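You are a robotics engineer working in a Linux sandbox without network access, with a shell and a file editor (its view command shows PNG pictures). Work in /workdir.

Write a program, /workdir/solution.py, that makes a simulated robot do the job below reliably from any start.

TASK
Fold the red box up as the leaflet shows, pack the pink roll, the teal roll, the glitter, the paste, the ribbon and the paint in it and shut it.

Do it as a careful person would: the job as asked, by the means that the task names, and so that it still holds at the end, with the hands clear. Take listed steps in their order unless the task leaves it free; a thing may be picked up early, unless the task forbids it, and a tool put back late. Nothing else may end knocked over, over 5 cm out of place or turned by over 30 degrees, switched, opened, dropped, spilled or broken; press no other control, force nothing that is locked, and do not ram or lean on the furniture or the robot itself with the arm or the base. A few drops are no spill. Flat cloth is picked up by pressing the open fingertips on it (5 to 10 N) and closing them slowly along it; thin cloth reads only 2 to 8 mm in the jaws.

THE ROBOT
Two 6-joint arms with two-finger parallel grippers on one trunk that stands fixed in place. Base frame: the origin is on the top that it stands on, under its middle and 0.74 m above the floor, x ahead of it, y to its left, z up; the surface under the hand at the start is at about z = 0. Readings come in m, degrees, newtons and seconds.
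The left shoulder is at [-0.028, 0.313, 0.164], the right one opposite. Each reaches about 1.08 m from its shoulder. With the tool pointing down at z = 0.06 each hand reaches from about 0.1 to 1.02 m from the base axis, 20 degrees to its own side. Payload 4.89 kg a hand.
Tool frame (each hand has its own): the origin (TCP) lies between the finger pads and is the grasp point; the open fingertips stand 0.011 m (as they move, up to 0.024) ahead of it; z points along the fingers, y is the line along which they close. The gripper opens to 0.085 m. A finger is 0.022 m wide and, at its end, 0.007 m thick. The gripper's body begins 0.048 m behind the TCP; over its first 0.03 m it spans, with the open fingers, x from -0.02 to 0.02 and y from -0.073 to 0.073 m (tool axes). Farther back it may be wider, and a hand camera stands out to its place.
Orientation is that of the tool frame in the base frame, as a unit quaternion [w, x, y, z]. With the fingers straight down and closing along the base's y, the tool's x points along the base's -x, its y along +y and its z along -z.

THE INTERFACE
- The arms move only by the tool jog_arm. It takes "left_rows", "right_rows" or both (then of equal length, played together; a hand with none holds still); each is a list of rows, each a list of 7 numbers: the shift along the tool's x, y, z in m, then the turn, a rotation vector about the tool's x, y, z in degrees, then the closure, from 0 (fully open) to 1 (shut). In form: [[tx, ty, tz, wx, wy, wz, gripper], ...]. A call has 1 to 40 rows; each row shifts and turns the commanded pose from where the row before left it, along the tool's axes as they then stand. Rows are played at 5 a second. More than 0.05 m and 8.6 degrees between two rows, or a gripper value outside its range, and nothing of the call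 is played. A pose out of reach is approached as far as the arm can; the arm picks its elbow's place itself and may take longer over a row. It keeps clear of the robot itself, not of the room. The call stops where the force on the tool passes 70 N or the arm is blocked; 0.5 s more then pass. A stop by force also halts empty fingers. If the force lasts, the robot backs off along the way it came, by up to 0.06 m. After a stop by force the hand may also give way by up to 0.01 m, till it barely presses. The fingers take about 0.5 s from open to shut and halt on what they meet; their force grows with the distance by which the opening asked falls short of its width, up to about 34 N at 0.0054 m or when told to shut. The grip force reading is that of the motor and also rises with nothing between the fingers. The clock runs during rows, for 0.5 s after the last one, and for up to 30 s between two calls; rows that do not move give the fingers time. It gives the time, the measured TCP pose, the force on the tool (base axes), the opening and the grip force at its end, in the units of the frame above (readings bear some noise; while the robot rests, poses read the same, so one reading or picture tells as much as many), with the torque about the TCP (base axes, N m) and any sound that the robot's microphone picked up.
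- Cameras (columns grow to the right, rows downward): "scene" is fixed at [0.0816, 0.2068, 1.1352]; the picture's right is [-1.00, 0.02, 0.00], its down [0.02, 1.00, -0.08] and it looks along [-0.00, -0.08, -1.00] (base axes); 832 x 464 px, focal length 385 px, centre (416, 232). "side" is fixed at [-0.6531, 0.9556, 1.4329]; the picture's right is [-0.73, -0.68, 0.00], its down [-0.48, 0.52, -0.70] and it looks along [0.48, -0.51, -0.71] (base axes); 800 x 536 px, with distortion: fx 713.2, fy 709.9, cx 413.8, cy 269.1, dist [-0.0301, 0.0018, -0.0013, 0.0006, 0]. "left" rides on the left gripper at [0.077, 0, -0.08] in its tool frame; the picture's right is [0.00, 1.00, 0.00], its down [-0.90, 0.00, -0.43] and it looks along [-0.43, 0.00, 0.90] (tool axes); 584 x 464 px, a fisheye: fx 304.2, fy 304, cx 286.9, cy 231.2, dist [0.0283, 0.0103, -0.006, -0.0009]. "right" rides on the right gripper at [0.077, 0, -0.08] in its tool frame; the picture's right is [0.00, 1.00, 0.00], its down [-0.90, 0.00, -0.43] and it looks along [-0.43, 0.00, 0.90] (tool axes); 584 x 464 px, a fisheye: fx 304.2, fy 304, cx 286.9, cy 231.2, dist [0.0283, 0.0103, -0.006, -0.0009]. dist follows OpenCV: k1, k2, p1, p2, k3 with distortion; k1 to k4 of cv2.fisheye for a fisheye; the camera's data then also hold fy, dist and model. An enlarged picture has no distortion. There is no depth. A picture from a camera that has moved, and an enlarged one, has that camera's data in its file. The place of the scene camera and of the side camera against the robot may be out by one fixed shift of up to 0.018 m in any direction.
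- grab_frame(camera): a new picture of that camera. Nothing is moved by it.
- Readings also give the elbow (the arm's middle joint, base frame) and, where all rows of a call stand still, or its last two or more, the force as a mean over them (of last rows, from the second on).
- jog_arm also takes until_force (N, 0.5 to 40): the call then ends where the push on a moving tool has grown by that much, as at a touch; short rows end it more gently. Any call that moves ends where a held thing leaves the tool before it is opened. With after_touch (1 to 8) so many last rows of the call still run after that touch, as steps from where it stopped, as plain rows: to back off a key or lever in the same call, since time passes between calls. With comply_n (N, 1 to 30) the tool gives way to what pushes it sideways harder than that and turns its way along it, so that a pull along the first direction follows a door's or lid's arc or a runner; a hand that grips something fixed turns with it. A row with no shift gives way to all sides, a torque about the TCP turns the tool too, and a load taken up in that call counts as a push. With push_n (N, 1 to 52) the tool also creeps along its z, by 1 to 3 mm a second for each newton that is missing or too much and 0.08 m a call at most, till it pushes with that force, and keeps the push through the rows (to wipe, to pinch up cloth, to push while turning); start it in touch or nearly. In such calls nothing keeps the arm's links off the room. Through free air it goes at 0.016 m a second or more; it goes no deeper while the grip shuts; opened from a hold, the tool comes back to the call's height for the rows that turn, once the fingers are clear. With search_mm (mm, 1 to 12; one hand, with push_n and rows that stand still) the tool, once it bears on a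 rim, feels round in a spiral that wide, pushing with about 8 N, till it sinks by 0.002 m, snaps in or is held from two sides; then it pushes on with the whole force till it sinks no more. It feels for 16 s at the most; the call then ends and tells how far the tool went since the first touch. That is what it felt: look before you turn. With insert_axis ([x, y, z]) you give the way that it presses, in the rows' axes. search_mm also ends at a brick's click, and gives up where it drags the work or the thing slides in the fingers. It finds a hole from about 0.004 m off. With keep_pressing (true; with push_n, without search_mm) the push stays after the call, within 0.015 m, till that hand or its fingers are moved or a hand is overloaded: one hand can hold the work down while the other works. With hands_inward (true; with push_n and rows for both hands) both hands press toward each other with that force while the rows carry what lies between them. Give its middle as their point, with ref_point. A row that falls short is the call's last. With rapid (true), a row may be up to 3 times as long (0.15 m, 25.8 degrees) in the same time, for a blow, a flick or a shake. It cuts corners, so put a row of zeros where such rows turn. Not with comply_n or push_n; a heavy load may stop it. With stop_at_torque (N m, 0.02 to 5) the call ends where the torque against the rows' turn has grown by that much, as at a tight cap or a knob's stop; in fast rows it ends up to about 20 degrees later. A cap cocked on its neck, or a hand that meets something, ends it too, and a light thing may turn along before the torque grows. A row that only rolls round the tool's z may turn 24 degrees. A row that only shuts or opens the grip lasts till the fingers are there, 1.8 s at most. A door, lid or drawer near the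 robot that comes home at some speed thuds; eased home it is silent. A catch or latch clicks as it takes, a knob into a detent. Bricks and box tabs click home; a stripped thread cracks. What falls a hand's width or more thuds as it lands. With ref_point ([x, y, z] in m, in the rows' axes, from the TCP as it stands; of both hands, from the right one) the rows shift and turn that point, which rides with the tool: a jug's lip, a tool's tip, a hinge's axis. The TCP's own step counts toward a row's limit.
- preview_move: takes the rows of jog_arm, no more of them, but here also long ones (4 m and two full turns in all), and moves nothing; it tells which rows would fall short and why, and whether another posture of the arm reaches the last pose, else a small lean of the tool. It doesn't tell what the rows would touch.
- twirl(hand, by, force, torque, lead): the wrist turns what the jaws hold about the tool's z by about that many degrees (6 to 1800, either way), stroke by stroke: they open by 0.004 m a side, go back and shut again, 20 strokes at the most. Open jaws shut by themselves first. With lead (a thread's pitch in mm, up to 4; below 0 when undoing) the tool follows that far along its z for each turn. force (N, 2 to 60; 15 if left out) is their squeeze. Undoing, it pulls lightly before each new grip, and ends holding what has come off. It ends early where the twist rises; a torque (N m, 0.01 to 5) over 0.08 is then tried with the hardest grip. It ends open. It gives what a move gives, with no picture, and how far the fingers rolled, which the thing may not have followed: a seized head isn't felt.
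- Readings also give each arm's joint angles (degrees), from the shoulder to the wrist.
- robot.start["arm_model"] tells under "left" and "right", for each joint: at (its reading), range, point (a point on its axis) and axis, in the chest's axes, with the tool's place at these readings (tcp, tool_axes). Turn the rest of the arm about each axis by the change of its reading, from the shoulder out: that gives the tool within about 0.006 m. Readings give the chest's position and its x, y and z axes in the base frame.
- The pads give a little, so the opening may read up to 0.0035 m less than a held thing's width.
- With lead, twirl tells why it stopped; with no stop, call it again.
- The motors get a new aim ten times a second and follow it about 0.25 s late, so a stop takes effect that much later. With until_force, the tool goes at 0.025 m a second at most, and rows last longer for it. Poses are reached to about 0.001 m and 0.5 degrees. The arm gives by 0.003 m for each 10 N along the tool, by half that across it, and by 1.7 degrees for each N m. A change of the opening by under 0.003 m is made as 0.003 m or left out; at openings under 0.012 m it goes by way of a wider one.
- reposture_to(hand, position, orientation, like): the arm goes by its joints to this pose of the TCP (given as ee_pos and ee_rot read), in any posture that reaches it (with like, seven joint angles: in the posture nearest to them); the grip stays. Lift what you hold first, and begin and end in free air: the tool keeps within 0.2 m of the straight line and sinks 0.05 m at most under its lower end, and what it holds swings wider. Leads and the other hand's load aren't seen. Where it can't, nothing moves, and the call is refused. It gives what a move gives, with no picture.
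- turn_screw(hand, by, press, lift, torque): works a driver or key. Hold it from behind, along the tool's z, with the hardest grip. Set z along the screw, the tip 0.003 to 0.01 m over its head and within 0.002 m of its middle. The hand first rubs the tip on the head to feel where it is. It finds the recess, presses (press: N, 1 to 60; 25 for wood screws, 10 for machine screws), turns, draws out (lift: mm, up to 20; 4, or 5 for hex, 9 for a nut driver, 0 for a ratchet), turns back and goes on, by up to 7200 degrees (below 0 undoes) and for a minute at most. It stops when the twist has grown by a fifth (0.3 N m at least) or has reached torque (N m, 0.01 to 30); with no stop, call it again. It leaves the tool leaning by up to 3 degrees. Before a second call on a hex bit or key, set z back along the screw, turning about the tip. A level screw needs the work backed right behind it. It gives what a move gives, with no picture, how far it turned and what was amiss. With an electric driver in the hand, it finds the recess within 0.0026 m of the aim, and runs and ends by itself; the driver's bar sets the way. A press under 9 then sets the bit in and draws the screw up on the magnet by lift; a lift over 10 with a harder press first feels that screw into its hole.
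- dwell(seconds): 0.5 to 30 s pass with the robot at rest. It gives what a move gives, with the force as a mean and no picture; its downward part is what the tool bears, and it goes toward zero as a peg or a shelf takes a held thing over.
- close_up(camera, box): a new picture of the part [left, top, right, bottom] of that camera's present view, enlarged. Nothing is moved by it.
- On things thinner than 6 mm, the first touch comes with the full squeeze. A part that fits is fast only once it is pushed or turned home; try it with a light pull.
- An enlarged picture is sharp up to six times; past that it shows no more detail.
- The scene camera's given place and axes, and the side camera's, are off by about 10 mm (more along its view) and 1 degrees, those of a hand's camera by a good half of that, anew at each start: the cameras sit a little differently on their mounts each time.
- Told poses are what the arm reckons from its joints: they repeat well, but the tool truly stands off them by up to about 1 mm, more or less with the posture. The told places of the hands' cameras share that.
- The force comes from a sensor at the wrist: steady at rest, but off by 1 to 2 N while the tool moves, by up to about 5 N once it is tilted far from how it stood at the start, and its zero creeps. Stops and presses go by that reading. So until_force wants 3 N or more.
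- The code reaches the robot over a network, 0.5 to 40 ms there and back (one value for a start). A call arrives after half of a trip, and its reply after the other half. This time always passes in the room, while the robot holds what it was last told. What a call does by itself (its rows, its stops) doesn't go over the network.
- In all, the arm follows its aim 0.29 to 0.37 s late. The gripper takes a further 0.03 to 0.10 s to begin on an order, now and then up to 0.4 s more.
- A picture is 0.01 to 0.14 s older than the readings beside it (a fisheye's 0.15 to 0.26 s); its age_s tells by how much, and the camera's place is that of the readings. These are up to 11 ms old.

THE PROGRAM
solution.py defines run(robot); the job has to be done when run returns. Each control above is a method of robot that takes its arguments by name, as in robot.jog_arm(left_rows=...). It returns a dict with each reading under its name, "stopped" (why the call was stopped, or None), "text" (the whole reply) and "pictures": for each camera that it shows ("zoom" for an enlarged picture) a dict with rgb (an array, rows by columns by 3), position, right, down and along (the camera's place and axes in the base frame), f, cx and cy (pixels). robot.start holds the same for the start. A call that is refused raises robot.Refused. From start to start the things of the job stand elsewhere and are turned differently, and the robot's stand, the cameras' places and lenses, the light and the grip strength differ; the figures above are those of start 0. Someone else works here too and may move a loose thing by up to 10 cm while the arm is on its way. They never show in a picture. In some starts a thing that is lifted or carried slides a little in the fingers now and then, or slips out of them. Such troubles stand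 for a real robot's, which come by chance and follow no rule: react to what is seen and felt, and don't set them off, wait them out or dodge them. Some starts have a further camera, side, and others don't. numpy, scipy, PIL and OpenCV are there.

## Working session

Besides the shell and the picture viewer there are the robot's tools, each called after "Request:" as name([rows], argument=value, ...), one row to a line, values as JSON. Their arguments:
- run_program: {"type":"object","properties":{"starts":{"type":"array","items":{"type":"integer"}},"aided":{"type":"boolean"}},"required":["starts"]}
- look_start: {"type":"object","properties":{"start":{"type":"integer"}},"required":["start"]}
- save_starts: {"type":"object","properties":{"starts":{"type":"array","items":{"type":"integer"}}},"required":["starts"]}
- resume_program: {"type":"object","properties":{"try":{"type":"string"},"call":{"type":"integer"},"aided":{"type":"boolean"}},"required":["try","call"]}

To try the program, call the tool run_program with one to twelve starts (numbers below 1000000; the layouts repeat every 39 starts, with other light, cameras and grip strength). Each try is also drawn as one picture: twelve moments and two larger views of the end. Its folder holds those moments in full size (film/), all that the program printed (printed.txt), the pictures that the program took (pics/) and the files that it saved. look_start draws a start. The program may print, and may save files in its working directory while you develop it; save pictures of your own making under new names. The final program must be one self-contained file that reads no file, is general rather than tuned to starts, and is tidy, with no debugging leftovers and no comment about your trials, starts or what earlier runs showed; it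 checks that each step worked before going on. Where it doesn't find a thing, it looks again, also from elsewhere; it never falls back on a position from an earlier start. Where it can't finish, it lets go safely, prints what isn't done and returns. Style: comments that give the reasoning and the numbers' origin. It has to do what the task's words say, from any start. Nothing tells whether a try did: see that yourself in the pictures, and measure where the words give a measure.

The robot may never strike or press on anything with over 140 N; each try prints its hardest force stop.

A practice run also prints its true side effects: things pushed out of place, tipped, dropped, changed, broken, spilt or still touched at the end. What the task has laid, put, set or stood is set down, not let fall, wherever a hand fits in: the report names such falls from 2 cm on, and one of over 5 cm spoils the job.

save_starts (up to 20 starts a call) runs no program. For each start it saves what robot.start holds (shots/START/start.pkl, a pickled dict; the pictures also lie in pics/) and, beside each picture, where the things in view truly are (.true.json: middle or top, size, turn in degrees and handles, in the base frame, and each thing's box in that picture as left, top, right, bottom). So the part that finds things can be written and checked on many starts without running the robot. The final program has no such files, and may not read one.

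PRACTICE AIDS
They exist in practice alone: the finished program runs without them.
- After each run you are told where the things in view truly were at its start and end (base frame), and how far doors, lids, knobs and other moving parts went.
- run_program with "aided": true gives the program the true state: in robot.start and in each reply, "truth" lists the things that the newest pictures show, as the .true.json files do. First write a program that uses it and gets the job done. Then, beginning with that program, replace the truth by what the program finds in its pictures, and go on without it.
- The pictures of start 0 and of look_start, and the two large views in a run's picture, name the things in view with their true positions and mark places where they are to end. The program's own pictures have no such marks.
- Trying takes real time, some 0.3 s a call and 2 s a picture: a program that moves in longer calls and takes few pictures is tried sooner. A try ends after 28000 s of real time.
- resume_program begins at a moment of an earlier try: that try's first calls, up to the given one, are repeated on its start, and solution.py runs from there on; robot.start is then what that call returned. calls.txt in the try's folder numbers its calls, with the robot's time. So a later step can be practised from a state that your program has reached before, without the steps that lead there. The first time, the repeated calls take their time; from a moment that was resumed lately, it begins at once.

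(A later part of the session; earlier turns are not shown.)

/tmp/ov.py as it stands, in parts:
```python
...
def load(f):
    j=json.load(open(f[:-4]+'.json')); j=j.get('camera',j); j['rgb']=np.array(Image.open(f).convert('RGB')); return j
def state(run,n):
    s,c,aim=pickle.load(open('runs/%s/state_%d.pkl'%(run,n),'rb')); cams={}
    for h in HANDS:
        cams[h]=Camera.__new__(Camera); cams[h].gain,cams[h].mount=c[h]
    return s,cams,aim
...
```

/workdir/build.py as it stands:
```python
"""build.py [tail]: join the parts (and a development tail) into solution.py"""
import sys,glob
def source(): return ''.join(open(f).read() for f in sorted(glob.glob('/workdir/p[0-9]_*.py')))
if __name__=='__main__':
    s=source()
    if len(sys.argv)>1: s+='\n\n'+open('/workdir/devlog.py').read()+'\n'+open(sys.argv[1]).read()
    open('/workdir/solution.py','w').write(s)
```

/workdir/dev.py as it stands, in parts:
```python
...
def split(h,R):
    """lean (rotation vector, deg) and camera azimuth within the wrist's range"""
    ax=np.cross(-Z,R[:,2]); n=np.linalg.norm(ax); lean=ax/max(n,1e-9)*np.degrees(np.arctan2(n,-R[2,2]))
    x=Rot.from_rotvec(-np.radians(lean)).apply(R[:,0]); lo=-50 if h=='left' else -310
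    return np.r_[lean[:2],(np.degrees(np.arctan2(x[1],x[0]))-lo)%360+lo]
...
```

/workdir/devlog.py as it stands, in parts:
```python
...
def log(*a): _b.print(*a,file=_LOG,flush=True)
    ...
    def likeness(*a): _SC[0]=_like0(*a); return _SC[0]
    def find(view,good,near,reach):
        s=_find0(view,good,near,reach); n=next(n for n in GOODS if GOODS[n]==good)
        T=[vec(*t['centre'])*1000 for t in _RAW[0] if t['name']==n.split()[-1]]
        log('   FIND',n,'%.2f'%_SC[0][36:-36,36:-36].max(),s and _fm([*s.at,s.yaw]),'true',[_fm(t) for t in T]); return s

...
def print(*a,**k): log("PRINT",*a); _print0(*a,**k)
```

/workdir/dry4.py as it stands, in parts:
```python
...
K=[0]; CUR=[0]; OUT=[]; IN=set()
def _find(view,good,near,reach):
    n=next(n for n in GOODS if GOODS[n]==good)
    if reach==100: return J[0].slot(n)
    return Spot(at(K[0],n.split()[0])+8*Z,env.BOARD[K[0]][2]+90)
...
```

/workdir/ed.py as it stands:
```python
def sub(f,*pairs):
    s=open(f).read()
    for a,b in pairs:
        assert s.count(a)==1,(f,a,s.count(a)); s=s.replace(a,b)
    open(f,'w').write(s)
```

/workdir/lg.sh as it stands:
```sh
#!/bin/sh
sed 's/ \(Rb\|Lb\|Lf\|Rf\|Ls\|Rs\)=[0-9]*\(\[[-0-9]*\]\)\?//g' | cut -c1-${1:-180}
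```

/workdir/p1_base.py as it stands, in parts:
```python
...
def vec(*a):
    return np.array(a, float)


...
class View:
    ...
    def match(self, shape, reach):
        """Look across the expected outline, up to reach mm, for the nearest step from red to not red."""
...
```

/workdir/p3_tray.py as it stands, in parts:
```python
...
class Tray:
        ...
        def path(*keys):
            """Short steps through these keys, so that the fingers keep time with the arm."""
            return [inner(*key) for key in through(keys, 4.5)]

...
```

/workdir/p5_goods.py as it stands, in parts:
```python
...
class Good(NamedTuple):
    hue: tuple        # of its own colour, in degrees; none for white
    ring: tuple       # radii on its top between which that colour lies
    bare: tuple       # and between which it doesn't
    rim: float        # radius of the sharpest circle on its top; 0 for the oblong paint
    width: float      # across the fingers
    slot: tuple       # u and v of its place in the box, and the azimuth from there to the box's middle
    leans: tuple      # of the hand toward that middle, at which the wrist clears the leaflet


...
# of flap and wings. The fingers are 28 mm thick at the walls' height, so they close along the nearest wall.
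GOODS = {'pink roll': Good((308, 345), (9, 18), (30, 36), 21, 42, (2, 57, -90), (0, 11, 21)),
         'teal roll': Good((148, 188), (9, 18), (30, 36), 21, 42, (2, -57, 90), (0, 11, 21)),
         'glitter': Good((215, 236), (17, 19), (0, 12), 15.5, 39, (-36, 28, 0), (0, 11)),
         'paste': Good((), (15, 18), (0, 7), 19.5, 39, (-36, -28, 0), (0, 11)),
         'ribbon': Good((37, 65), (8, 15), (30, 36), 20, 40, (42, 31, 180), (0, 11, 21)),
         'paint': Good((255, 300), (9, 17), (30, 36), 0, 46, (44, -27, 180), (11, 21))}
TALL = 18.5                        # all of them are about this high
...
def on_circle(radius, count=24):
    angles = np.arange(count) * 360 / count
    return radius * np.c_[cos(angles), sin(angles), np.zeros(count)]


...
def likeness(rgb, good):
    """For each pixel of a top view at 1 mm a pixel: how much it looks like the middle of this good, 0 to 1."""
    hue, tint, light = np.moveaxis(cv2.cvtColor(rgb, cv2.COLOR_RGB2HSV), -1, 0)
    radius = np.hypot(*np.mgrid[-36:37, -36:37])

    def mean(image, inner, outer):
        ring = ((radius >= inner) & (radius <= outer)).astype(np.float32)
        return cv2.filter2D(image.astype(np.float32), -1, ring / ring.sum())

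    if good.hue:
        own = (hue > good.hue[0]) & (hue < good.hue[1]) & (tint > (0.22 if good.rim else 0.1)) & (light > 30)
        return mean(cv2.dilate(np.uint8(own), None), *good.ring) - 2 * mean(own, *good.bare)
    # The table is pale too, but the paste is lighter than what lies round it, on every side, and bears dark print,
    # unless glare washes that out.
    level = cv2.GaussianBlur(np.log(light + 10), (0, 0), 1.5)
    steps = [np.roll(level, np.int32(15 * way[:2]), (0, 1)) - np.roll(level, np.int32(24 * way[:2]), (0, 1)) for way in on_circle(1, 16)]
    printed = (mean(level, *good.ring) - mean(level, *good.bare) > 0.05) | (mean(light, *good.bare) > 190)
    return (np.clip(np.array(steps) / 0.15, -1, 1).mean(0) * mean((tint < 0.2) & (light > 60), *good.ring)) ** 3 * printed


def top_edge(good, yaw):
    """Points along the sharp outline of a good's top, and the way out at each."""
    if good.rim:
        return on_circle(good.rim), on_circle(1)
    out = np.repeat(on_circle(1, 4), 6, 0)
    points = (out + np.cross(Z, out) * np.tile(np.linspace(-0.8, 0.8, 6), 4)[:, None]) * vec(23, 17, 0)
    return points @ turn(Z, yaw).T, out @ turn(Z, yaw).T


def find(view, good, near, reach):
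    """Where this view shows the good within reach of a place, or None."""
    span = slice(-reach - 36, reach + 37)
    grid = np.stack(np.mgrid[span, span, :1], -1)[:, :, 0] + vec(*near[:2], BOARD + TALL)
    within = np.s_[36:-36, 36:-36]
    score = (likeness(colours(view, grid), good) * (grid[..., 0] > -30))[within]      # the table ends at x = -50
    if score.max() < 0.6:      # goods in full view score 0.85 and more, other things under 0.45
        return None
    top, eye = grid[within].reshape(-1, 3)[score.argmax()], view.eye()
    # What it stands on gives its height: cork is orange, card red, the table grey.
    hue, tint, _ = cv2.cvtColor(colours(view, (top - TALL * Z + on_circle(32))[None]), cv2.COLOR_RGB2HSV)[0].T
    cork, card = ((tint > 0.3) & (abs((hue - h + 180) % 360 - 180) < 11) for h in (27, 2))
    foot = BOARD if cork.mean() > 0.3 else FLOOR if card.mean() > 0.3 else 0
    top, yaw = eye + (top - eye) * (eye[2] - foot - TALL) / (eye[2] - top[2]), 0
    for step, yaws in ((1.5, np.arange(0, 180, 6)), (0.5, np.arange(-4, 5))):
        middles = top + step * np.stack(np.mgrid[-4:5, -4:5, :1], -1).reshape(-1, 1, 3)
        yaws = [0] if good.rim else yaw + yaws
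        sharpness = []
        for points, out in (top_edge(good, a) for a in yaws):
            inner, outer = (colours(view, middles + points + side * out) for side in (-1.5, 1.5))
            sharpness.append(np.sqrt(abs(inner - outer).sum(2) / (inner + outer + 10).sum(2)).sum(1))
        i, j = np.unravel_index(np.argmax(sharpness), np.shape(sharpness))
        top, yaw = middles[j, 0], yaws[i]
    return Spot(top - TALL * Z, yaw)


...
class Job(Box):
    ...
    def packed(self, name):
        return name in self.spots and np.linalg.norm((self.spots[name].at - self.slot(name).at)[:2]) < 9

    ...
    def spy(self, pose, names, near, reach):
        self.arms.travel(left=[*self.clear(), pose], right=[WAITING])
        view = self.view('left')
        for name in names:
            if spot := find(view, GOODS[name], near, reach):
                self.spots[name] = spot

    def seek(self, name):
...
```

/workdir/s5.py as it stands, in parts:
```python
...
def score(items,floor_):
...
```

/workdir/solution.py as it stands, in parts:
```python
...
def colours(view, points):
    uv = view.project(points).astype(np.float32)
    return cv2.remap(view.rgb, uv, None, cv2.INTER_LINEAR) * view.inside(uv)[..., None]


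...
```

View /workdir/runs/052_start45/film.png

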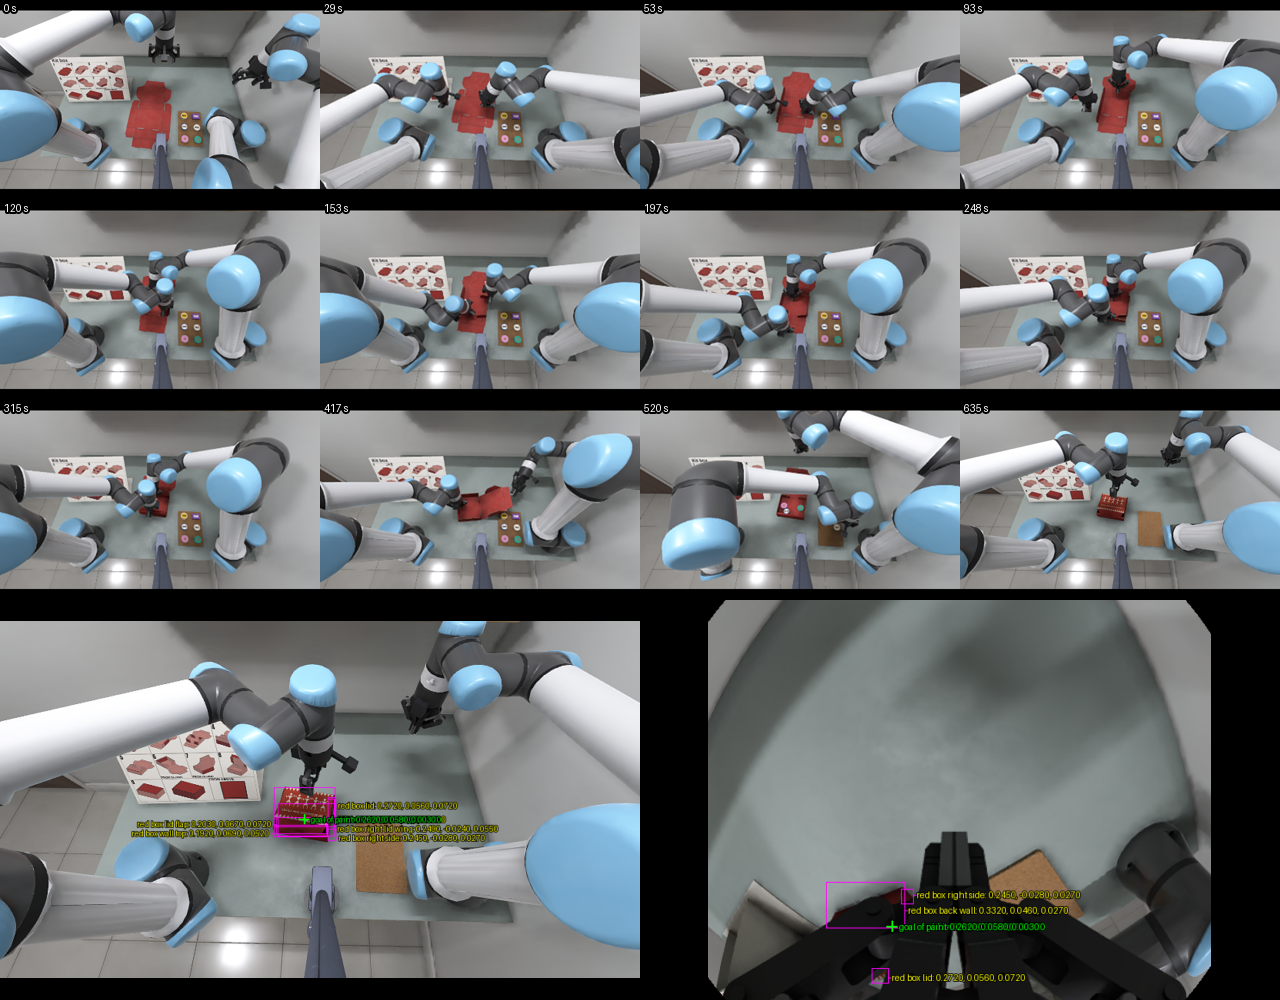

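```bash
cd /workdir; for s in 21 22 23 24 25 26; do echo "== $s"; awk '/shut:/{f=1} f' runs/051_start$s/log.txt | grep -B1 "TRUE" | grep -v "^--" | paste - - | grep "shut:1028" | tail -4 | sed 's/.*| r/r/; s/F=[0-9]* //; s/I=[0-9]* //; s/\(Rb\|Lb\|Lf\|Rf\|Ls\|Rs\|Rw\|Lw\)=[0-9]* \?//g; s/  */ /g' | cut -c1-140; grep "LOOK shut:1021" runs/051_start$s/log.txt | tail -1 | cut -c1-75; done; for d in runs/052_*; do echo $d $(grep "LOOK shut:1030" $d/log.txt | head -1 | cut -c30-75) $(grep -m1 "shut:1036" $d/log.txt | sed 's/.*| r/r/'); done
```

```text
== 21
r(-26.6 -23.5 121.3) F(-1.0 1.1 2.4) w32.0 	 #243 TRUE [263 62 -9] T=78 Lid=62 Fl=86 
r(-32.9 -23.1 102.9) F(-2.7 3.5 3.4) w32.3 	 #245 TRUE [263 62 -9] T=78 Lid=69 Fl=101 
r(-38.0 -23.7 89.2) F(-1.8 3.1 3.0) w32.3 	 #247 TRUE [264 62 -9] T=78 Lid=75 Fl=104 
r(-43.5 -23.5 74.9) F(-0.9 2.1 2.4) w33.6 	 #249 TRUE [264 62 -9] T=78 Lid=82 Fl=94 
  #236 LOOK shut:1021 ok 249 0.02 263.7 63.6 -8.2 [263 63 -9] Ls=89[89] Rs=
== 22
r(-26.9 -22.2 124.2) F(-2.8 0.5 9.3) w33.7 	 #267 TRUE [261 62 -8] T=78 Lid=61 Fl=80 
r(-34.0 -22.0 102.2) F(-5.6 0.9 4.1) w33.2 	 #269 TRUE [261 62 -8] T=78 Lid=69 Fl=98 
r(-38.6 -22.3 88.4) F(-5.7 3.1 3.1) w33.2 	 #271 TRUE [261 62 -8] T=78 Lid=74 Fl=104 
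r(-43.9 -22.3 74.4) F(-4.3 2.1 2.3) w34.1 	 #273 TRUE [262 62 -8] T=78 Lid=82 Fl=96 
  #260 LOOK shut:1021 ok 345 0.02 262.2 61.5 -8.4 [261 63 -8] Ls=89[89] Rs=
== 23
r(-29.2 -23.7 118.5) F(-2.9 -0.3 5.5) w33.5 	 #246 TRUE [261 60 -8] T=82 Lid=65 Fl=76 
r(-35.4 -23.6 100.4) F(-5.9 -1.0 6.4) w34.4 	 #248 TRUE [262 60 -8] T=82 Lid=72 Fl=93 
r(-40.9 -23.8 86.7) F(-6.1 -0.6 5.7) w34.0 	 #250 TRUE [262 60 -8] T=82 Lid=78 Fl=94 
r(-44.8 -23.7 71.8) F(-1.7 -1.8 4.4) w32.0 	 #252 TRUE [262 60 -8] T=82 Lid=83 Fl=94 
  #239 LOOK shut:1021 ok 278 0.02 261.8 59.8 -8.3 [261 60 -8] Ls=89[89] Rs=
== 24
r(-27.4 -21.4 120.3) F(-3.6 0.9 3.8) w32.8 	 #235 TRUE [263 58 -8] T=81 Lid=64 Fl=77 
r(-33.5 -21.6 101.9) F(-8.1 0.6 5.4) w33.1 	 #237 TRUE [264 58 -8] T=81 Lid=71 Fl=96 
r(-38.9 -21.6 88.8) F(-7.3 0.6 4.2) w33.1 	 #239 TRUE [264 58 -7] T=81 Lid=77 Fl=97 
r(-43.0 -21.8 74.0) F(-3.1 0.2 4.4) w32.8 	 #241 TRUE [264 58 -7] T=81 Lid=82 Fl=94 
  #227 LOOK shut:1021 ok 240 0.03 263.5 60.3 -7.7 [263 59 -7] Ls=89[89] Rs=
== 25
r(-27.9 -23.0 121.0) F(-4.3 -0.4 4.7) w33.1 	 #229 TRUE [262 61 -8] T=78 Lid=62 Fl=84 
r(-33.9 -22.8 101.8) F(-5.6 1.2 3.7) w33.1 	 #231 TRUE [262 61 -8] T=78 Lid=69 Fl=100 
r(-39.5 -23.1 87.4) F(-3.6 -1.6 2.1) w33.1 	 #233 TRUE [263 61 -8] T=78 Lid=75 Fl=103 
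r(-44.7 -23.1 73.4) F(-2.9 -1.3 2.0) w33.8 	 #235 TRUE [263 61 -8] T=78 Lid=82 Fl=95 
  #222 LOOK shut:1021 ok 280 0.02 263.6 60.2 -8.0 [262 62 -8] Ls=89[89] Rs=
== 26
r(-28.2 -23.0 121.9) F(-2.3 1.0 3.9) w31.9 	 #247 TRUE [262 64 -8] T=86 Lid=62 Fl=78 
r(-34.0 -22.9 103.2) F(-5.1 -0.1 4.0) w32.8 	 #249 TRUE [262 64 -8] T=86 Lid=69 Fl=94 
r(-39.3 -23.0 89.3) F(-5.3 1.6 2.5) w32.5 	 #251 TRUE [262 64 -8] T=86 Lid=75 Fl=97 
r(-43.9 -23.0 75.2) F(-1.5 0.1 2.8) w31.6 	 #253 TRUE [262 64 -8] T=86 Lid=82 Fl=94 
  #240 LOOK shut:1021 ok 275 0.02 261.7 64.5 -8.1 [262 64 -8] Ls=89[89] Rs=
runs/052_start28 0.03 262.7 63.0 -7.9 [262 63 -8] Ls=89[89] Rs= r(-44.6 -22.7 73.6) F(-1.8 -1.3 2.2) w31.6
runs/052_start29 0.03 262.7 63.8 -8.1 [261 66 -8] Ls=89[89] Rs= r(-43.2 -23.1 73.1) F(-0.1 -0.4 3.9) w33.3
runs/052_start30 0.03 263.8 60.7 -8.4 [262 60 -8] Ls=89[89] Rs= r(-44.0 -21.8 73.1) F(-0.6 -2.0 3.8) w33.6
runs/052_start31 0.03 262.7 59.7 -8.2 [261 61 -8] Ls=89[89] Rs= r(-43.0 -23.6 75.4) F(-5.3 0.9 4.1) w34.4
runs/052_start32 0.03 261.8 62.6 -8.1 [261 62 -8] Ls=89[89] Rs= r(-44.6 -22.3 74.7) F(-1.2 0.4 1.1) w32.1
runs/052_start33 0.03 262.8 65.9 -8.4 [261 66 -8] Ls=89[89] Rs= r(-44.4 -23.4 75.2) F(-3.0 1.0 1.5) w31.5
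runs/052_start34 0.03 263.7 62.3 -8.3 [262 61 -9] Ls=89[89] Rs= r(-44.5 -22.8 72.9) F(-1.5 -2.2 1.2) w31.4
runs/052_start36 0.03 261.9 62.9 -8.4 [261 62 -8] Ls=89[89] Rs= r(-44.4 -22.3 74.7) F(-2.7 -0.1 2.4) w32.5
runs/052_start37 0.03 262.4 61.7 -8.3 [262 60 -8] Ls=89[89] Rs= r(-43.0 -21.8 76.0) F(-0.9 0.8 3.4) w33.9
runs/052_start38 0.02 262.9 62.6 -8.2 [263 61 -8] Ls=89[89] Rs= r(-44.0 -21.9 75.4) F(-0.7 0.2 1.9) w32.3
runs/052_start44 0.02 262.0 62.9 -8.1 [261 63 -8] Ls=89[89] Rs= r(-43.2 -22.6 84.9) F(4.7 0.6 23.4) w34.5
runs/052_start45 0.03 261.9 62.9 -8.0 [263 60 -7] Ls=89[89] Rs= r(-42.1 -23.3 85.1) F(5.4 -4.8 24.6) w33.5
```

```bash
cd /workdir; for s in 32 45; do echo "== $s"; grep -B7 -A9 "PRINT trying" runs/052_start$s/log.txt | grep -v "shut:\|survey:612" | sed 's/| r(230.*w0.0//' | ./lg.sh 165 | head -38; done; for d in runs/052_*; do echo $d $(grep -c "roll_front:86[0-9] \|roll_front:8[0-9]* ok" $d/log.txt) $(grep -c "LOOK roll_front" $d/log.txt) $(grep -c "FIND.*None" $d/log.txt) $(grep -c BAD $d/log.txt); done
```

```text
== 32
   FIND teal roll 1.00 (82.0 -236.0 8.0 0.0) true ['(270.0 119.0 12.0)', '(81.0 -237.0 17.0)']
   FIND glitter 0.58 None true ['(138.0 -148.0 18.0)']
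   FIND paint 0.43 None true ['(223.0 -209.0 17.0)']
   FIND ribbon 0.22 None true ['(208.0 -135.0 17.0)']
#183 388s pack:1250 l(-137.5 -319.3 16.6) F(-0.3 -0.2 -0.5) w61.6   
#184 389s pack:1251 l(-137.6 -320.0 12.7) F(-0.2 -0.1 -0.2) w41.6   
#185 390s pack:1255 l(-135.3 -316.4 85.6) F(-0.0 -0.5 -0.8) w0.0   STOP stopped in row 5 (left hand): the held thing left the tool; the commanded pose is now the mea
PRINT trying again: an arm was stopped: stopped in row 5 (left hand): the held thing left the tool; the commanded pose is now the measured one
#186 393s draw_back:640 l(-134.0 -307.9 129.6) F(-0.1 -0.5 -0.8) w0.0   
  #188 LOOK survey:615 ok 164 0.00 261.3 62.7 -8.3 [261 62 -8] F=90[90] T=81[83] I=99[96] B=39[39] Lid=-1[0] Fl=56[56] Rw=84[85] Lw=84[86]
#189 404s seek:1189 l(-65.7 -113.1 255.2) F(0.3 -0.4 -0.3) w85.0   
   FIND teal roll 1.00 (81.5 -236.0 8.0 0.0) true ['(270.0 119.0 12.0)', '(82.0 -237.0 17.0)']
#191 408s pack:1239 l(-134.9 -322.1 92.4) F(-0.1 -0.2 -0.7) w62.4   
#192 410s pack:1243 l(-134.7 -322.2 45.5) F(-0.1 -0.3 -0.4) w62.4   
   FIND paste 1.00 (152.5 -223.0 8.0 0.0) true ['(152.0 -223.0 18.0)']
   FIND glitter 0.60 None true ['(138.0 -148.0 18.0)']
== 45
#136 254s raise_front:838 l(-74.3 30.5 76.8) F(-2.1 0.5 0.6) w0.0 | r(36.2 26.3 6.1) F(4.5 -0.4 26.2) w0.0  
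#137 256s raise_front:839 l(-151.8 30.8 120.2) F(-1.0 0.3 0.3) w0.0 | r(36.2 26.3 6.1) F(4.3 -0.3 26.3) w0.0  
  #138 LOOK raise_front:840 gauge F=50 T=13[1] I=0[17]
#139 265s roll_front:862 l(-38.0 12.5 62.1) F(-9.6 3.9 23.2) w0.0 | r(36.0 26.4 6.1) F(4.1 -0.3 26.0) w0.0  
#140 269s roll_front:868 l(-56.1 12.2 63.0) F(-0.7 0.5 3.8) w0.0 | r(35.9 26.4 6.1) F(3.6 -0.5 26.3) w0.0  
#141 275s roll_front:869 l(-57.2 11.4 32.8) F(1.7 0.8 20.5) w28.8 | r(35.8 26.4 6.3) F(3.5 -0.2 26.2) w0.0  
#142 278s roll_front:873 l(-64.1 11.7 29.5) F(4.9 -0.6 10.1) w16.0 | r(35.5 26.3 6.4) F(2.8 -0.1 26.3) w0.0  
PRINT trying again: the front wall is not in the fingers
#143 282s draw_back:640 l(-68.0 12.2 116.5) F(-0.7 0.3 0.4) w30.0 | r(48.3 23.9 116.9) F(-0.1 0.2 0.3) w0.0  
  #145 LOOK survey:615 ok 207 0.00 278.7 45.6 -8.4 [280 46 -8] F=57[52] T=12[25] I=75[68]
#146 295s roll_front:857 l(-148.6 12.4 176.7) F(-0.8 -0.3 0.3) w0.0 | r(34.0 25.1 110.4) F(0.1 0.3 0.0) w0.0  
  #148 LOOK roll_front:857 ok 250 0.00 279.6 44.8 -8.5 [280 46 -8] F=54 T=12[25] I=81[68]
#149 298s press:692 l(-148.9 12.8 72.1) F(-1.0 -0.3 0.8) w0.0 | r(34.9 25.4 6.7) F(-5.7 -5.5 26.8) w0.0  
#150 305s roll_front:862 l(-34.6 12.3 56.8) F(0.6 1.6 8.7) w0.0 | r(35.4 25.8 6.6) F(-4.6 -4.2 26.3) w0.0  
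#151 308s roll_front:868 l(-56.9 12.8 61.8) F(-1.4 0.3 0.9) w0.0 | r(35.4 26.0 6.3) F(-4.6 -3.5 26.2) w0.0  
#152 314s roll_front:869 l(-59.1 11.7 27.1) F(2.3 -0.3 7.7) w29.5 | r(35.7 26.1 6.3) F(-4.3 -3.4 26.0) w0.0  
--
   FIND glitter 1.00 (233.2 104.4 3.0 0.0) true ['(233.0 98.0 13.0)']
   FIND paste 0.70 (225.5 43.3 3.0 0.0) true ['(227.0 41.0 13.0)']
   FIND ribbon 0.95 (308.6 92.2 3.0 0.0) true ['(309.0 91.0 12.0)']
#275 585s pack:1239 l(-33.8 37.8 81.3) F(-0.3 0.7 -0.2) w47.5 | r(227.3 -55.2 297.2) F(0.2 0.2 -1.3) w0.0  
#276 587s pack:1243 l(-33.9 37.7 34.5) F(-0.8 0.9 0.5) w47.5 | r(227.5 -55.4 297.2) F(0.4 0.3 -1.6) w0.0  
   FIND glitter 0.76 (232.7 99.1 3.0 0.0) true ['(233.0 98.0 13.0)']
#278 590s pack:1250 l(-33.3 32.5 7.7) F(-0.0 1.0 0.4) w47.5 | r(227.5 -55.3 297.2) F(0.3 0.3 -1.5) w0.0  STOP stopped in row 13 (left hand): the force on the tool ch
PRINT trying again: an arm was stopped: stopped in row 13 (left hand): the force on the tool changed by as much as was asked; the commanded pose now lies on the row'
#279 594s draw_back:640 l(-34.0 32.5 122.6) F(-1.1 1.2 0.3) w61.5 | r(227.4 -55.4 297.2) F(0.1 0.3 -1.6) w0.0  
  #281 LOOK survey:615 ok 153 0.00 263.0 62.0 -8.3 [263 60 -7] F=90[90] T=81[81] I=99[98] B=37[39] Lid=1[0] Fl=56[56] Rw=82[86] Lw=83[86]
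#282 602s seek:1189 l(-68.7 -112.6 255.6) F(-0.1 0.8 0.6) w85.0 | r(228.1 -50.8 298.5) F(-0.0 0.2 -1.8) w0.0  
   FIND glitter 0.69 (234.5 101.2 3.0 0.0) true ['(233.0 98.0 13.0)']
#287 612s press:692 l(-75.8 49.5 52.3) F(-3.2 3.5 19.6) w0.0 | r(248.7 -22.9 133.4) F(0.6 -1.1 2.4) w32.8  
#288 614s press:699 l(-75.7 49.4 52.2) F(-5.1 4.8 28.3) w0.0 | r(248.7 -22.9 133.4) F(0.5 -1.3 2.7) w32.8  
PRINT trying again: an arm was stopped: stopped in row 11 (right hand): the force on the tool passed its limit at 75 N (the readings are from after the stop); the co
#292 631s draw_back:640 l(-84.7 55.3 116.0) F(-0.5 0.0 -0.1) w0.0 | r(-30.9 -45.7 130.9) F(0.8 -1.2 2.0) w0.0  
  #294 LOOK survey:615 ok 32 0.05 282.8 67.4 -14.0 [260 58 -10] F=90 T=81[95] I=99 B=96[86] Lid=105[77] Fl=85[90] Rw=82[88] Lw=83[88]
PRINT The box is folded, packed and shut.
runs/052_start28 4 1 8 0
runs/052_start29 9 3 7 0
runs/052_start30 4 1 8 0
runs/052_start31 4 1 8 0
runs/052_start32 4 1 12 0
runs/052_start33 9 3 8 0
runs/052_start34 9 3 8 0
runs/052_start36 9 3 11 0
runs/052_start37 4 1 8 0
runs/052_start38 4 1 9 0
runs/052_start44 4 1 9 0
runs/052_start45 8 2 7 0
```

```bash
cd /workdir; cat > /tmp/fs.py <<'E'
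import re,glob,sys,numpy as np,collections
R=collections.defaultdict(list)
for f in sum((glob.glob('/workdir/runs/%s_*/log.txt'%a) for a in sys.argv[1:]),[]):
    where=''; call=0
    for l in open(f):
        m=re.match(r'#(\d+) \d+s (\w+):(\d+) l\(\S+ \S+ (\S+)\)',l)
        if m: where=m[2] if m[2]!='pack' else 'low' if float(m[4])<60 else 'second'; call=int(m[1])
        m=re.match(r' +FIND (.+?) (\S+) (None|\(.*?\)) true (.*)',l)
        if m:
            T=[np.array(t.split(),float) for t in re.findall(r'\((.*?)\)',m[4])]
            if m[3]=='None': R[m[1],where].append((np.nan,f[14:26],call,float(m[2]))); continue
            p=np.array(m[3][1:-1].split(),float)
            R[m[1],where].append((min([np.hypot(*(t-p[:3])[:2]) for t in T] or [99]),f[14:26],call,float(m[2])))
for k in sorted(R):
    e=np.array([r[0] for r in R[k]]); print(k,len(e),'miss',np.isnan(e).sum(),'med %.1f'%np.nanmedian(e),[(round(float(r[0]),1),*r[1:]) for r in R[k] if r[0]>3.5][:4])
E
python3 /tmp/fs.py 052; grep -n "FIND glitter" runs/052_start45/log.txt | cut -c1-100
```

```text
('glitter', 'inspect') 48 miss 0 med 1.2 [(4.1, '052_start28/', 208, 1.0), (3.5, '052_start28/', 219, 1.0), (6.0, '052_start29/', 224, 1.0), (6.3, '052_start45/', 238, 1.0)]
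('glitter', 'low') 39 miss 21 med 1.3 [(7.2, '052_start28/', 176, 0.61), (4.6, '052_start44/', 180, 0.75), (3.6, '052_start38/', 176, 0.76), (8.2, '052_start31/', 184, 0.68)]
('glitter', 'seek') 13 miss 0 med 2.1 [(3.5, '052_start45/', 282, 0.69)]
('paint', 'inspect') 12 miss 0 med 0.8 []
('paint', 'low') 76 miss 26 med 1.6 [(11.9, '052_start30/', 186, 0.85), (11.2, '052_start28/', 187, 0.89), (7.2, '052_start29/', 205, 0.84), (13.8, '052_start45/', 230, 0.75)]
('paint', 'second') 12 miss 0 med 0.7 []
('paint', 'seek') 12 miss 0 med 1.4 [(3.8, '052_start45/', 205, 0.93)]
('paste', 'inspect') 36 miss 0 med 1.0 []
('paste', 'low') 51 miss 26 med 1.0 []
('paste', 'second') 12 miss 0 med 0.7 []
('paste', 'seek') 12 miss 0 med 0.9 []
('pink roll', 'inspect') 72 miss 0 med 1.0 []
('pink roll', 'low') 12 miss 0 med 0.7 []
('pink roll', 'seek') 12 miss 0 med 0.9 []
('ribbon', 'inspect') 24 miss 0 med 0.7 []
('ribbon', 'low') 64 miss 27 med 1.1 [(16.1, '052_start30/', 197, 0.83), (26.0, '052_start28/', 198, 0.68), (11.5, '052_start45/', 241, 0.63), (20.3, '052_start37/', 207, 0.68)]
('ribbon', 'second') 12 miss 0 med 0.9 []
('ribbon', 'seek') 12 miss 0 med 0.5 []
('teal roll', 'inspect') 60 miss 0 med 0.8 []
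('teal roll', 'low') 25 miss 3 med 1.0 []
('teal roll', 'seek') 13 miss 0 med 1.4 [(3.9, '052_start45/', 205, 1.0)]
185:   FIND glitter 1.00 (132.0 -144.0 8.0 0.0) true ['(134.0 -143.0 18.0)']
193:   FIND glitter 0.37 None true ['(134.0 -143.0 18.0)']
208:   FIND glitter 0.46 None true ['(134.0 -143.0 18.0)']
222:   FIND glitter 1.00 (133.5 -142.0 8.0 0.0) true ['(134.0 -143.0 18.0)']
230:   FIND glitter 1.00 (232.6 104.3 3.0 0.0) true ['(233.0 98.0 13.0)']
251:   FIND glitter 1.00 (232.1 100.3 3.0 0.0) true ['(233.0 98.0 13.0)']
265:   FIND glitter 1.00 (232.8 100.4 3.0 0.0) true ['(233.0 98.0 13.0)']
279:   FIND glitter 1.00 (233.2 104.4 3.0 0.0) true ['(233.0 98.0 13.0)']
284:   FIND glitter 0.76 (232.7 99.1 3.0 0.0) true ['(233.0 98.0 13.0)']
291:   FIND glitter 0.69 (234.5 101.2 3.0 0.0) true ['(233.0 98.0 13.0)']
```

```bash
cd /workdir; cat >> /tmp/ov.py <<'E'
def picno(run,call):
    """file of the picture taken in that call (as counted in calls.txt)"""
    grabs=[int(l.split()[0]) for l in open('runs/%s/calls.txt'%run) if 'grab_frame' in l]
    files=sorted(glob.glob('runs/%s/pics/*.png'%run)); files=[f for f in files if not os.path.basename(f).startswith('000')]
    assert len(files)==len(grabs),(len(files),len(grabs))
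    return files[min(range(len(grabs)),key=lambda i:abs(grabs[i]-call))]
def cams_of(run):
    n=max(int(f.split('_')[-1][:-4]) for f in glob.glob('runs/%s/state_*.pkl'%run)); return state(run,n)[1]
E
grep -n -B2 "FIND paste" runs/052_start28/log.txt | grep -A2 "pack:" | cut -c1-110 | tail -12; cat > /tmp/a5.py <<'E'
exec(open('/tmp/ov.py').read())
fs=[picno('052_start28',int(sys.argv[1])),picno('052_start45',239),picno('052_start30',198)]
print(fs)
cv2.imwrite('/tmp/o.png',np.hstack([cv2.imread(f) for f in fs]))
E
python3 /tmp/a5.py 198
```

```text
205-#207 452s pack:1260 l(-36.6 -28.3 80.2) F(0.5 0.3 0.1) w46.4 | r(227.8 -53.8 297.9) F(-0.2 1.1 0.2) w0.0  
206-#208 454s inspect:1198 l(49.3 0.1 116.2) F(0.4 -0.0 -0.2) w70.5 | r(227.8 -53.8 297.9) F(0.1 0.6 0.2) w0.0
207:   FIND paste 1.00 (223.4 40.7 3.0 0.0) true ['(224.0 41.0 13.0)']
['runs/052_start28/pics/235_left.png', 'runs/052_start45/pics/280_left.png', 'runs/052_start30/pics/234_left.png']
```

```bash
cd /workdir; sed -n 190,204p runs/052_start28/log.txt | cut -c1-110
```

```text
   FIND pink roll 0.99 (271.3 121.0 3.0 0.0) true ['(272.0 121.0 12.0)', '(256.0 7.0 12.0)']
   FIND teal roll 1.00 (255.3 6.4 3.0 0.0) true ['(272.0 121.0 12.0)', '(256.0 7.0 12.0)']
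#197 431s pack:1239 l(-102.5 -293.0 88.2) F(0.5 -0.5 0.2) w59.7 | r(228.1 -53.7 297.9) F(-0.1 0.7 0.3) w0.0  
#198 433s pack:1243 l(-102.0 -293.6 41.6) F(-0.1 -0.7 -0.1) w59.7 | r(228.1 -53.6 297.9) F(-0.1 0.5 0.2) w0.0 
   FIND paint 0.95 (192.5 -214.5 8.0 89.0) true ['(194.0 -215.0 17.0)']
   FIND ribbon 0.68 (171.0 -132.0 8.0 0.0) true ['(196.0 -139.0 17.0)']
   FIND paste 0.08 None true ['(122.0 -213.0 18.0)']
#200 435s pack:1243 l(-57.4 -298.7 118.6) F(0.4 0.3 -0.4) w59.7 | r(228.1 -53.6 297.8) F(0.1 0.6 0.0) w0.0  
   FIND paint 0.93 (192.5 -215.0 8.0 88.0) true ['(194.0 -215.0 17.0)']
   FIND ribbon 0.96 (194.5 -139.0 8.0 0.0) true ['(196.0 -139.0 17.0)']
   FIND paste 1.00 (121.0 -213.0 8.0 0.0) true ['(122.0 -213.0 18.0)']
#202 442s pack:1250 l(-101.9 -293.3 13.4) F(-0.1 -0.9 0.1) w59.7 | r(228.1 -53.5 297.9) F(-0.3 0.7 0.4) w0.0  
#203 444s pack:1251 l(-102.0 -293.5 9.8) F(0.4 -0.9 -0.4) w38.9 | r(228.1 -53.6 297.9) F(-0.3 1.1 0.0) w0.0  
#204 448s pack:1255 l(-36.4 -28.4 79.3) F(-0.4 -0.3 -0.6) w38.9 | r(228.1 -53.5 297.9) F(-0.1 0.5 0.4) w0.0  
  #206 LOOK pack:1257 ok 177 0.00 262.2 63.8 -8.0 [262 62 -8] Ls=89[89] Rs=89[89] Rb=92[88] Lb=88[88] Rf=90[90
```

View /tmp/o.png

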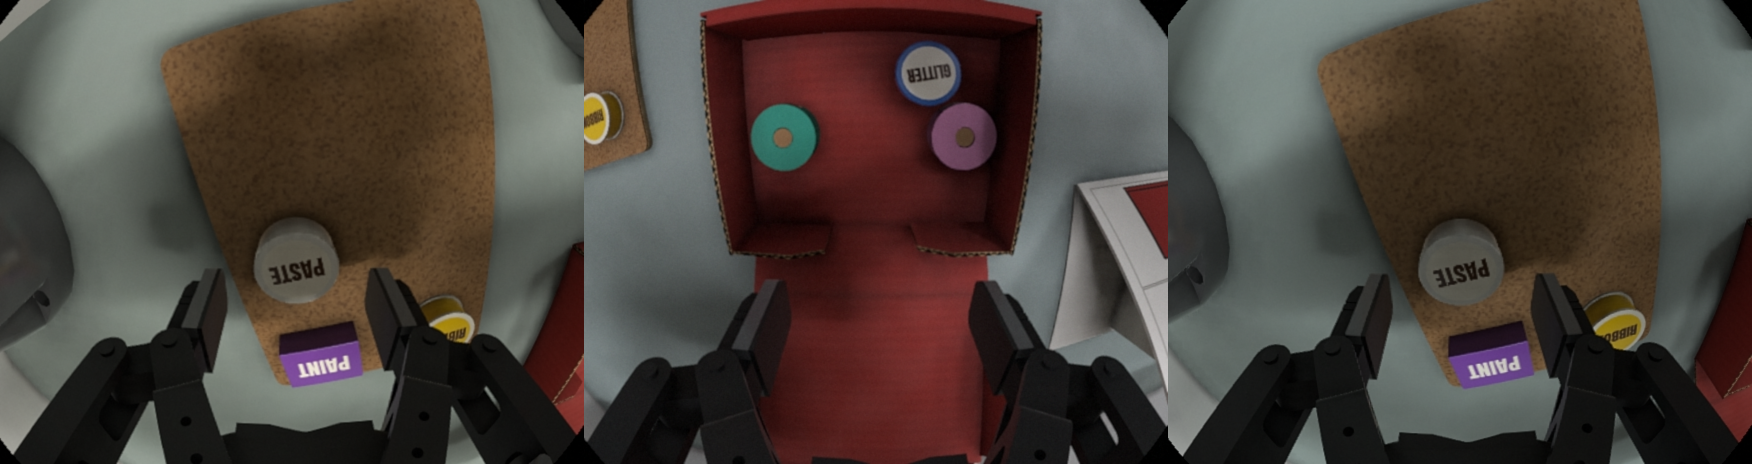

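```bash
cd /workdir; cat > /tmp/e4.py <<'E'
import sys; sys.path.insert(0,'/workdir')
from ed import sub
sub('/workdir/p5_goods.py',
("    rim: float        # radius of the sharpest circle on its top; 0 for the oblong paint","    rim: tuple        # radii of the sharpest circles on its top; none for the oblong paint"),
("(30, 36), 21, 42, (2, 57","(30, 36), (21,), 42, (2, 57"),("(30, 36), 21, 42, (2, -57","(30, 36), (21,), 42, (2, -57"),
("(0, 12), 15.5, 39","(0, 12), (15.5, 19.5), 39"),("(0, 7), 19.5, 39","(0, 7), (19.5,), 39"),("(30, 36), 20, 40","(30, 36), (20,), 40"),("(30, 36), 0, 46","(30, 36), (), 46"),
("        return on_circle(good.rim), on_circle(1)","        return np.vstack([on_circle(radius) for radius in good.rim]), np.tile(on_circle(1), (len(good.rim), 1))"),
("the paste is lighter than what","the paste is whiter than what"),
("np.log(light + 10)","np.log(rgb.min(2) + 10)"),
("def find(view, good, near, reach):","def find(view, good, near, reach, least):"),
("""    if score.max() < 0.6:      # goods in full view score 0.85 and more, other things under 0.45
""","""    if score.max() < least:
"""),
("""        for name in names:
            if spot := find(view, GOODS[name], near, reach):""","""        for name in names:
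            # Goods in full view score 0.85 and more, other things under 0.45. One that is half hidden
            # is placed badly, and so must not replace what is known.
            if spot := find(view, GOODS[name], near, reach, 0.92 if name in self.spots else 0.6):"""),
("[:2]) < 9","[:2]) < 12"))
sub('/workdir/devlog.py',("def find(view,good,near,reach):","def find(view,good,near,reach,least):"),("_find0(view,good,near,reach)","_find0(view,good,near,reach,least)"))
sub('/workdir/dry4.py',("def _find(view,good,near,reach):","def _find(view,good,near,reach,least):"))
E
python3 /tmp/e4.py; cat > /tmp/f2.py <<'E'
exec(open('/tmp/ov.py').read())
import collections
from multiprocessing import Pool
def one(run):
    out=[]; cams=cams_of(run); call=0; v=None
    for l in open('runs/%s/log.txt'%run):
        m=re.match(r'#(\d+) \d+s (\w+):(\d+) l\(\S+ \S+ (\S+)\)',l)
        if m: where=m[2] if m[2]!='pack' else 'low' if float(m[4])<60 else 'second'; call=int(m[1]); v=None
        m=re.match(r' +FIND (.+?) (\S+) (None|\(.*?\)) true (.*)',l)
        if m and m[1] in sys.argv[1].split(','):
            T=[np.array(t.split(),float) for t in re.findall(r'\((.*?)\)',m[4])]
            if not T: continue
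            if v is None: v=View(load(picno(run,call+1)),cams['left'])
            like=likeness; sc=[0]
            def lk(*a): sc[0]=like(*a); return sc[0]
            globals()['likeness']=lk
            s=find(v,GOODS[m[1]],T[0]+[10,-10,0],150,0.6); globals()['likeness']=like
            out.append(((m[1],where),(min(np.hypot(*(t-s.at)[:2]) for t in T) if s else np.nan,run,call,round(float(sc[0][36:-36,36:-36].max()),2))))
    return out
R=collections.defaultdict(list)
for o in Pool(4).map(one,[os.path.basename(d) for a in sys.argv[2:] for d in sorted(glob.glob('runs/%s_*'%a))]):
    for k,r in o: R[k].append(r)
for k in sorted(R):
    e=np.array([r[0] for r in R[k]]); print(k,len(e),'miss',np.isnan(e).sum(),'med %.1f'%np.nanmedian(e),[(round(float(r[0]),1),*r[1:]) for r in R[k] if r[0]>3.5][:4], 'scores',np.percentile([r[3] for r in R[k]],[0,25,50]))
E
python3 /tmp/f2.py glitter,paste 052 051
```

```text
('glitter', 'inspect') 77 miss 4 med 0.9 [] scores [0. 1. 1.]
('glitter', 'low') 39 miss 20 med 1.1 [(5.1, '052_start31', 184, 0.68), (3.6, '052_start38', 176, 0.77), (5.0, '052_start44', 180, 0.75)] scores [0.33  0.425 0.59 ]
('glitter', 'second') 8 miss 4 med 0.5 [] scores [0.31  0.455 0.77 ]
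('glitter', 'seek') 21 miss 0 med 1.1 [] scores [0.69 0.97 1.  ]
('paste', 'inspect') 57 miss 4 med 0.8 [] scores [0.01 1.   1.  ]
('paste', 'low') 51 miss 14 med 1.0 [] scores [0.02 0.32 1.  ]
('paste', 'second') 21 miss 4 med 1.0 [] scores [0. 1. 1.]
('paste', 'seek') 41 miss 21 med 1.1 [] scores [0.   0.17 0.33]
```

```bash
cd /workdir; python3 /tmp/f2.py glitter,paste 052; cat > /tmp/f3.py <<'E'
exec(open('/tmp/ov.py').read())
from multiprocessing import Pool
def one(run):
    """best score away from the true place, in every picture with a find"""
    out=[]; cams=cams_of(run); calls=[]
    for l in open('runs/%s/log.txt'%run):
        m=re.match(r'#(\d+) \d+s (seek|inspect|pack):',l)
        if m: call=int(m[1])
        if 'FIND' in l and call not in calls: calls.append(call)
        m=re.match(r' +FIND paste .* true \[.\((.*?)\)',l)
        if m: out.append(np.array(m[1].split(),float))
    T=np.array(out); res=[]
    for c in calls:
        v=View(load(picno(run,c+1)),cams['left'])
        grid=np.stack(np.mgrid[-66:560,-400:260,:1],-1)[:,:,0]+vec(0,0,26.5)
        sc=(likeness(colours(v,grid),GOODS['paste'])*(grid[...,0]>-30))[36:-36,36:-36]; g=grid[36:-36,36:-36]
        for t in (T[0],T[-1]): sc=sc*(np.hypot(g[...,0]-t[0],g[...,1]-t[1])>20)
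        res.append((round(float(sc.max()),2),run,c,g.reshape(-1,3)[sc.argmax()][:2].tolist()))
    return max(res)
for r in Pool(4).map(one,[os.path.basename(d) for d in sorted(glob.glob('runs/052_*'))]): print(r)
E
python3 /tmp/f3.py
```

```text
('glitter', 'inspect') 48 miss 0 med 1.0 [] scores [1. 1. 1.]
('glitter', 'low') 39 miss 20 med 1.1 [(5.1, '052_start31', 184, 0.68), (3.6, '052_start38', 176, 0.77), (5.0, '052_start44', 180, 0.75)] scores [0.33  0.425 0.59 ]
('glitter', 'seek') 13 miss 0 med 1.1 [] scores [0.69 1.   1.  ]
('paste', 'inspect') 36 miss 1 med 0.8 [] scores [0.56 1.   1.  ]
('paste', 'low') 51 miss 14 med 1.0 [] scores [0.02 0.32 1.  ]
('paste', 'second') 12 miss 0 med 0.9 [] scores [1. 1. 1.]
('paste', 'seek') 12 miss 0 med 0.9 [] scores [1. 1. 1.]
(0.24, '052_start28', 162, [128.0, -137.0])
(0.36, '052_start29', 180, [330.0, 186.0])
(0.24, '052_start30', 161, [146.0, -139.0])
(0.21, '052_start31', 170, [135.0, -136.0])
(0.52, '052_start32', 189, [366.0, 217.0])
(0.21, '052_start33', 182, [114.0, -145.0])
(0.21, '052_start34', 198, [130.0, -134.0])
(0.66, '052_start36', 189, [130.0, -151.0])
(0.19, '052_start37', 171, [132.0, -148.0])
(0.16, '052_start38', 195, [485.0, 220.0])
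(0.15, '052_start44', 191, [124.0, -143.0])
(0.3, '052_start45', 205, [320.0, 223.0])
```

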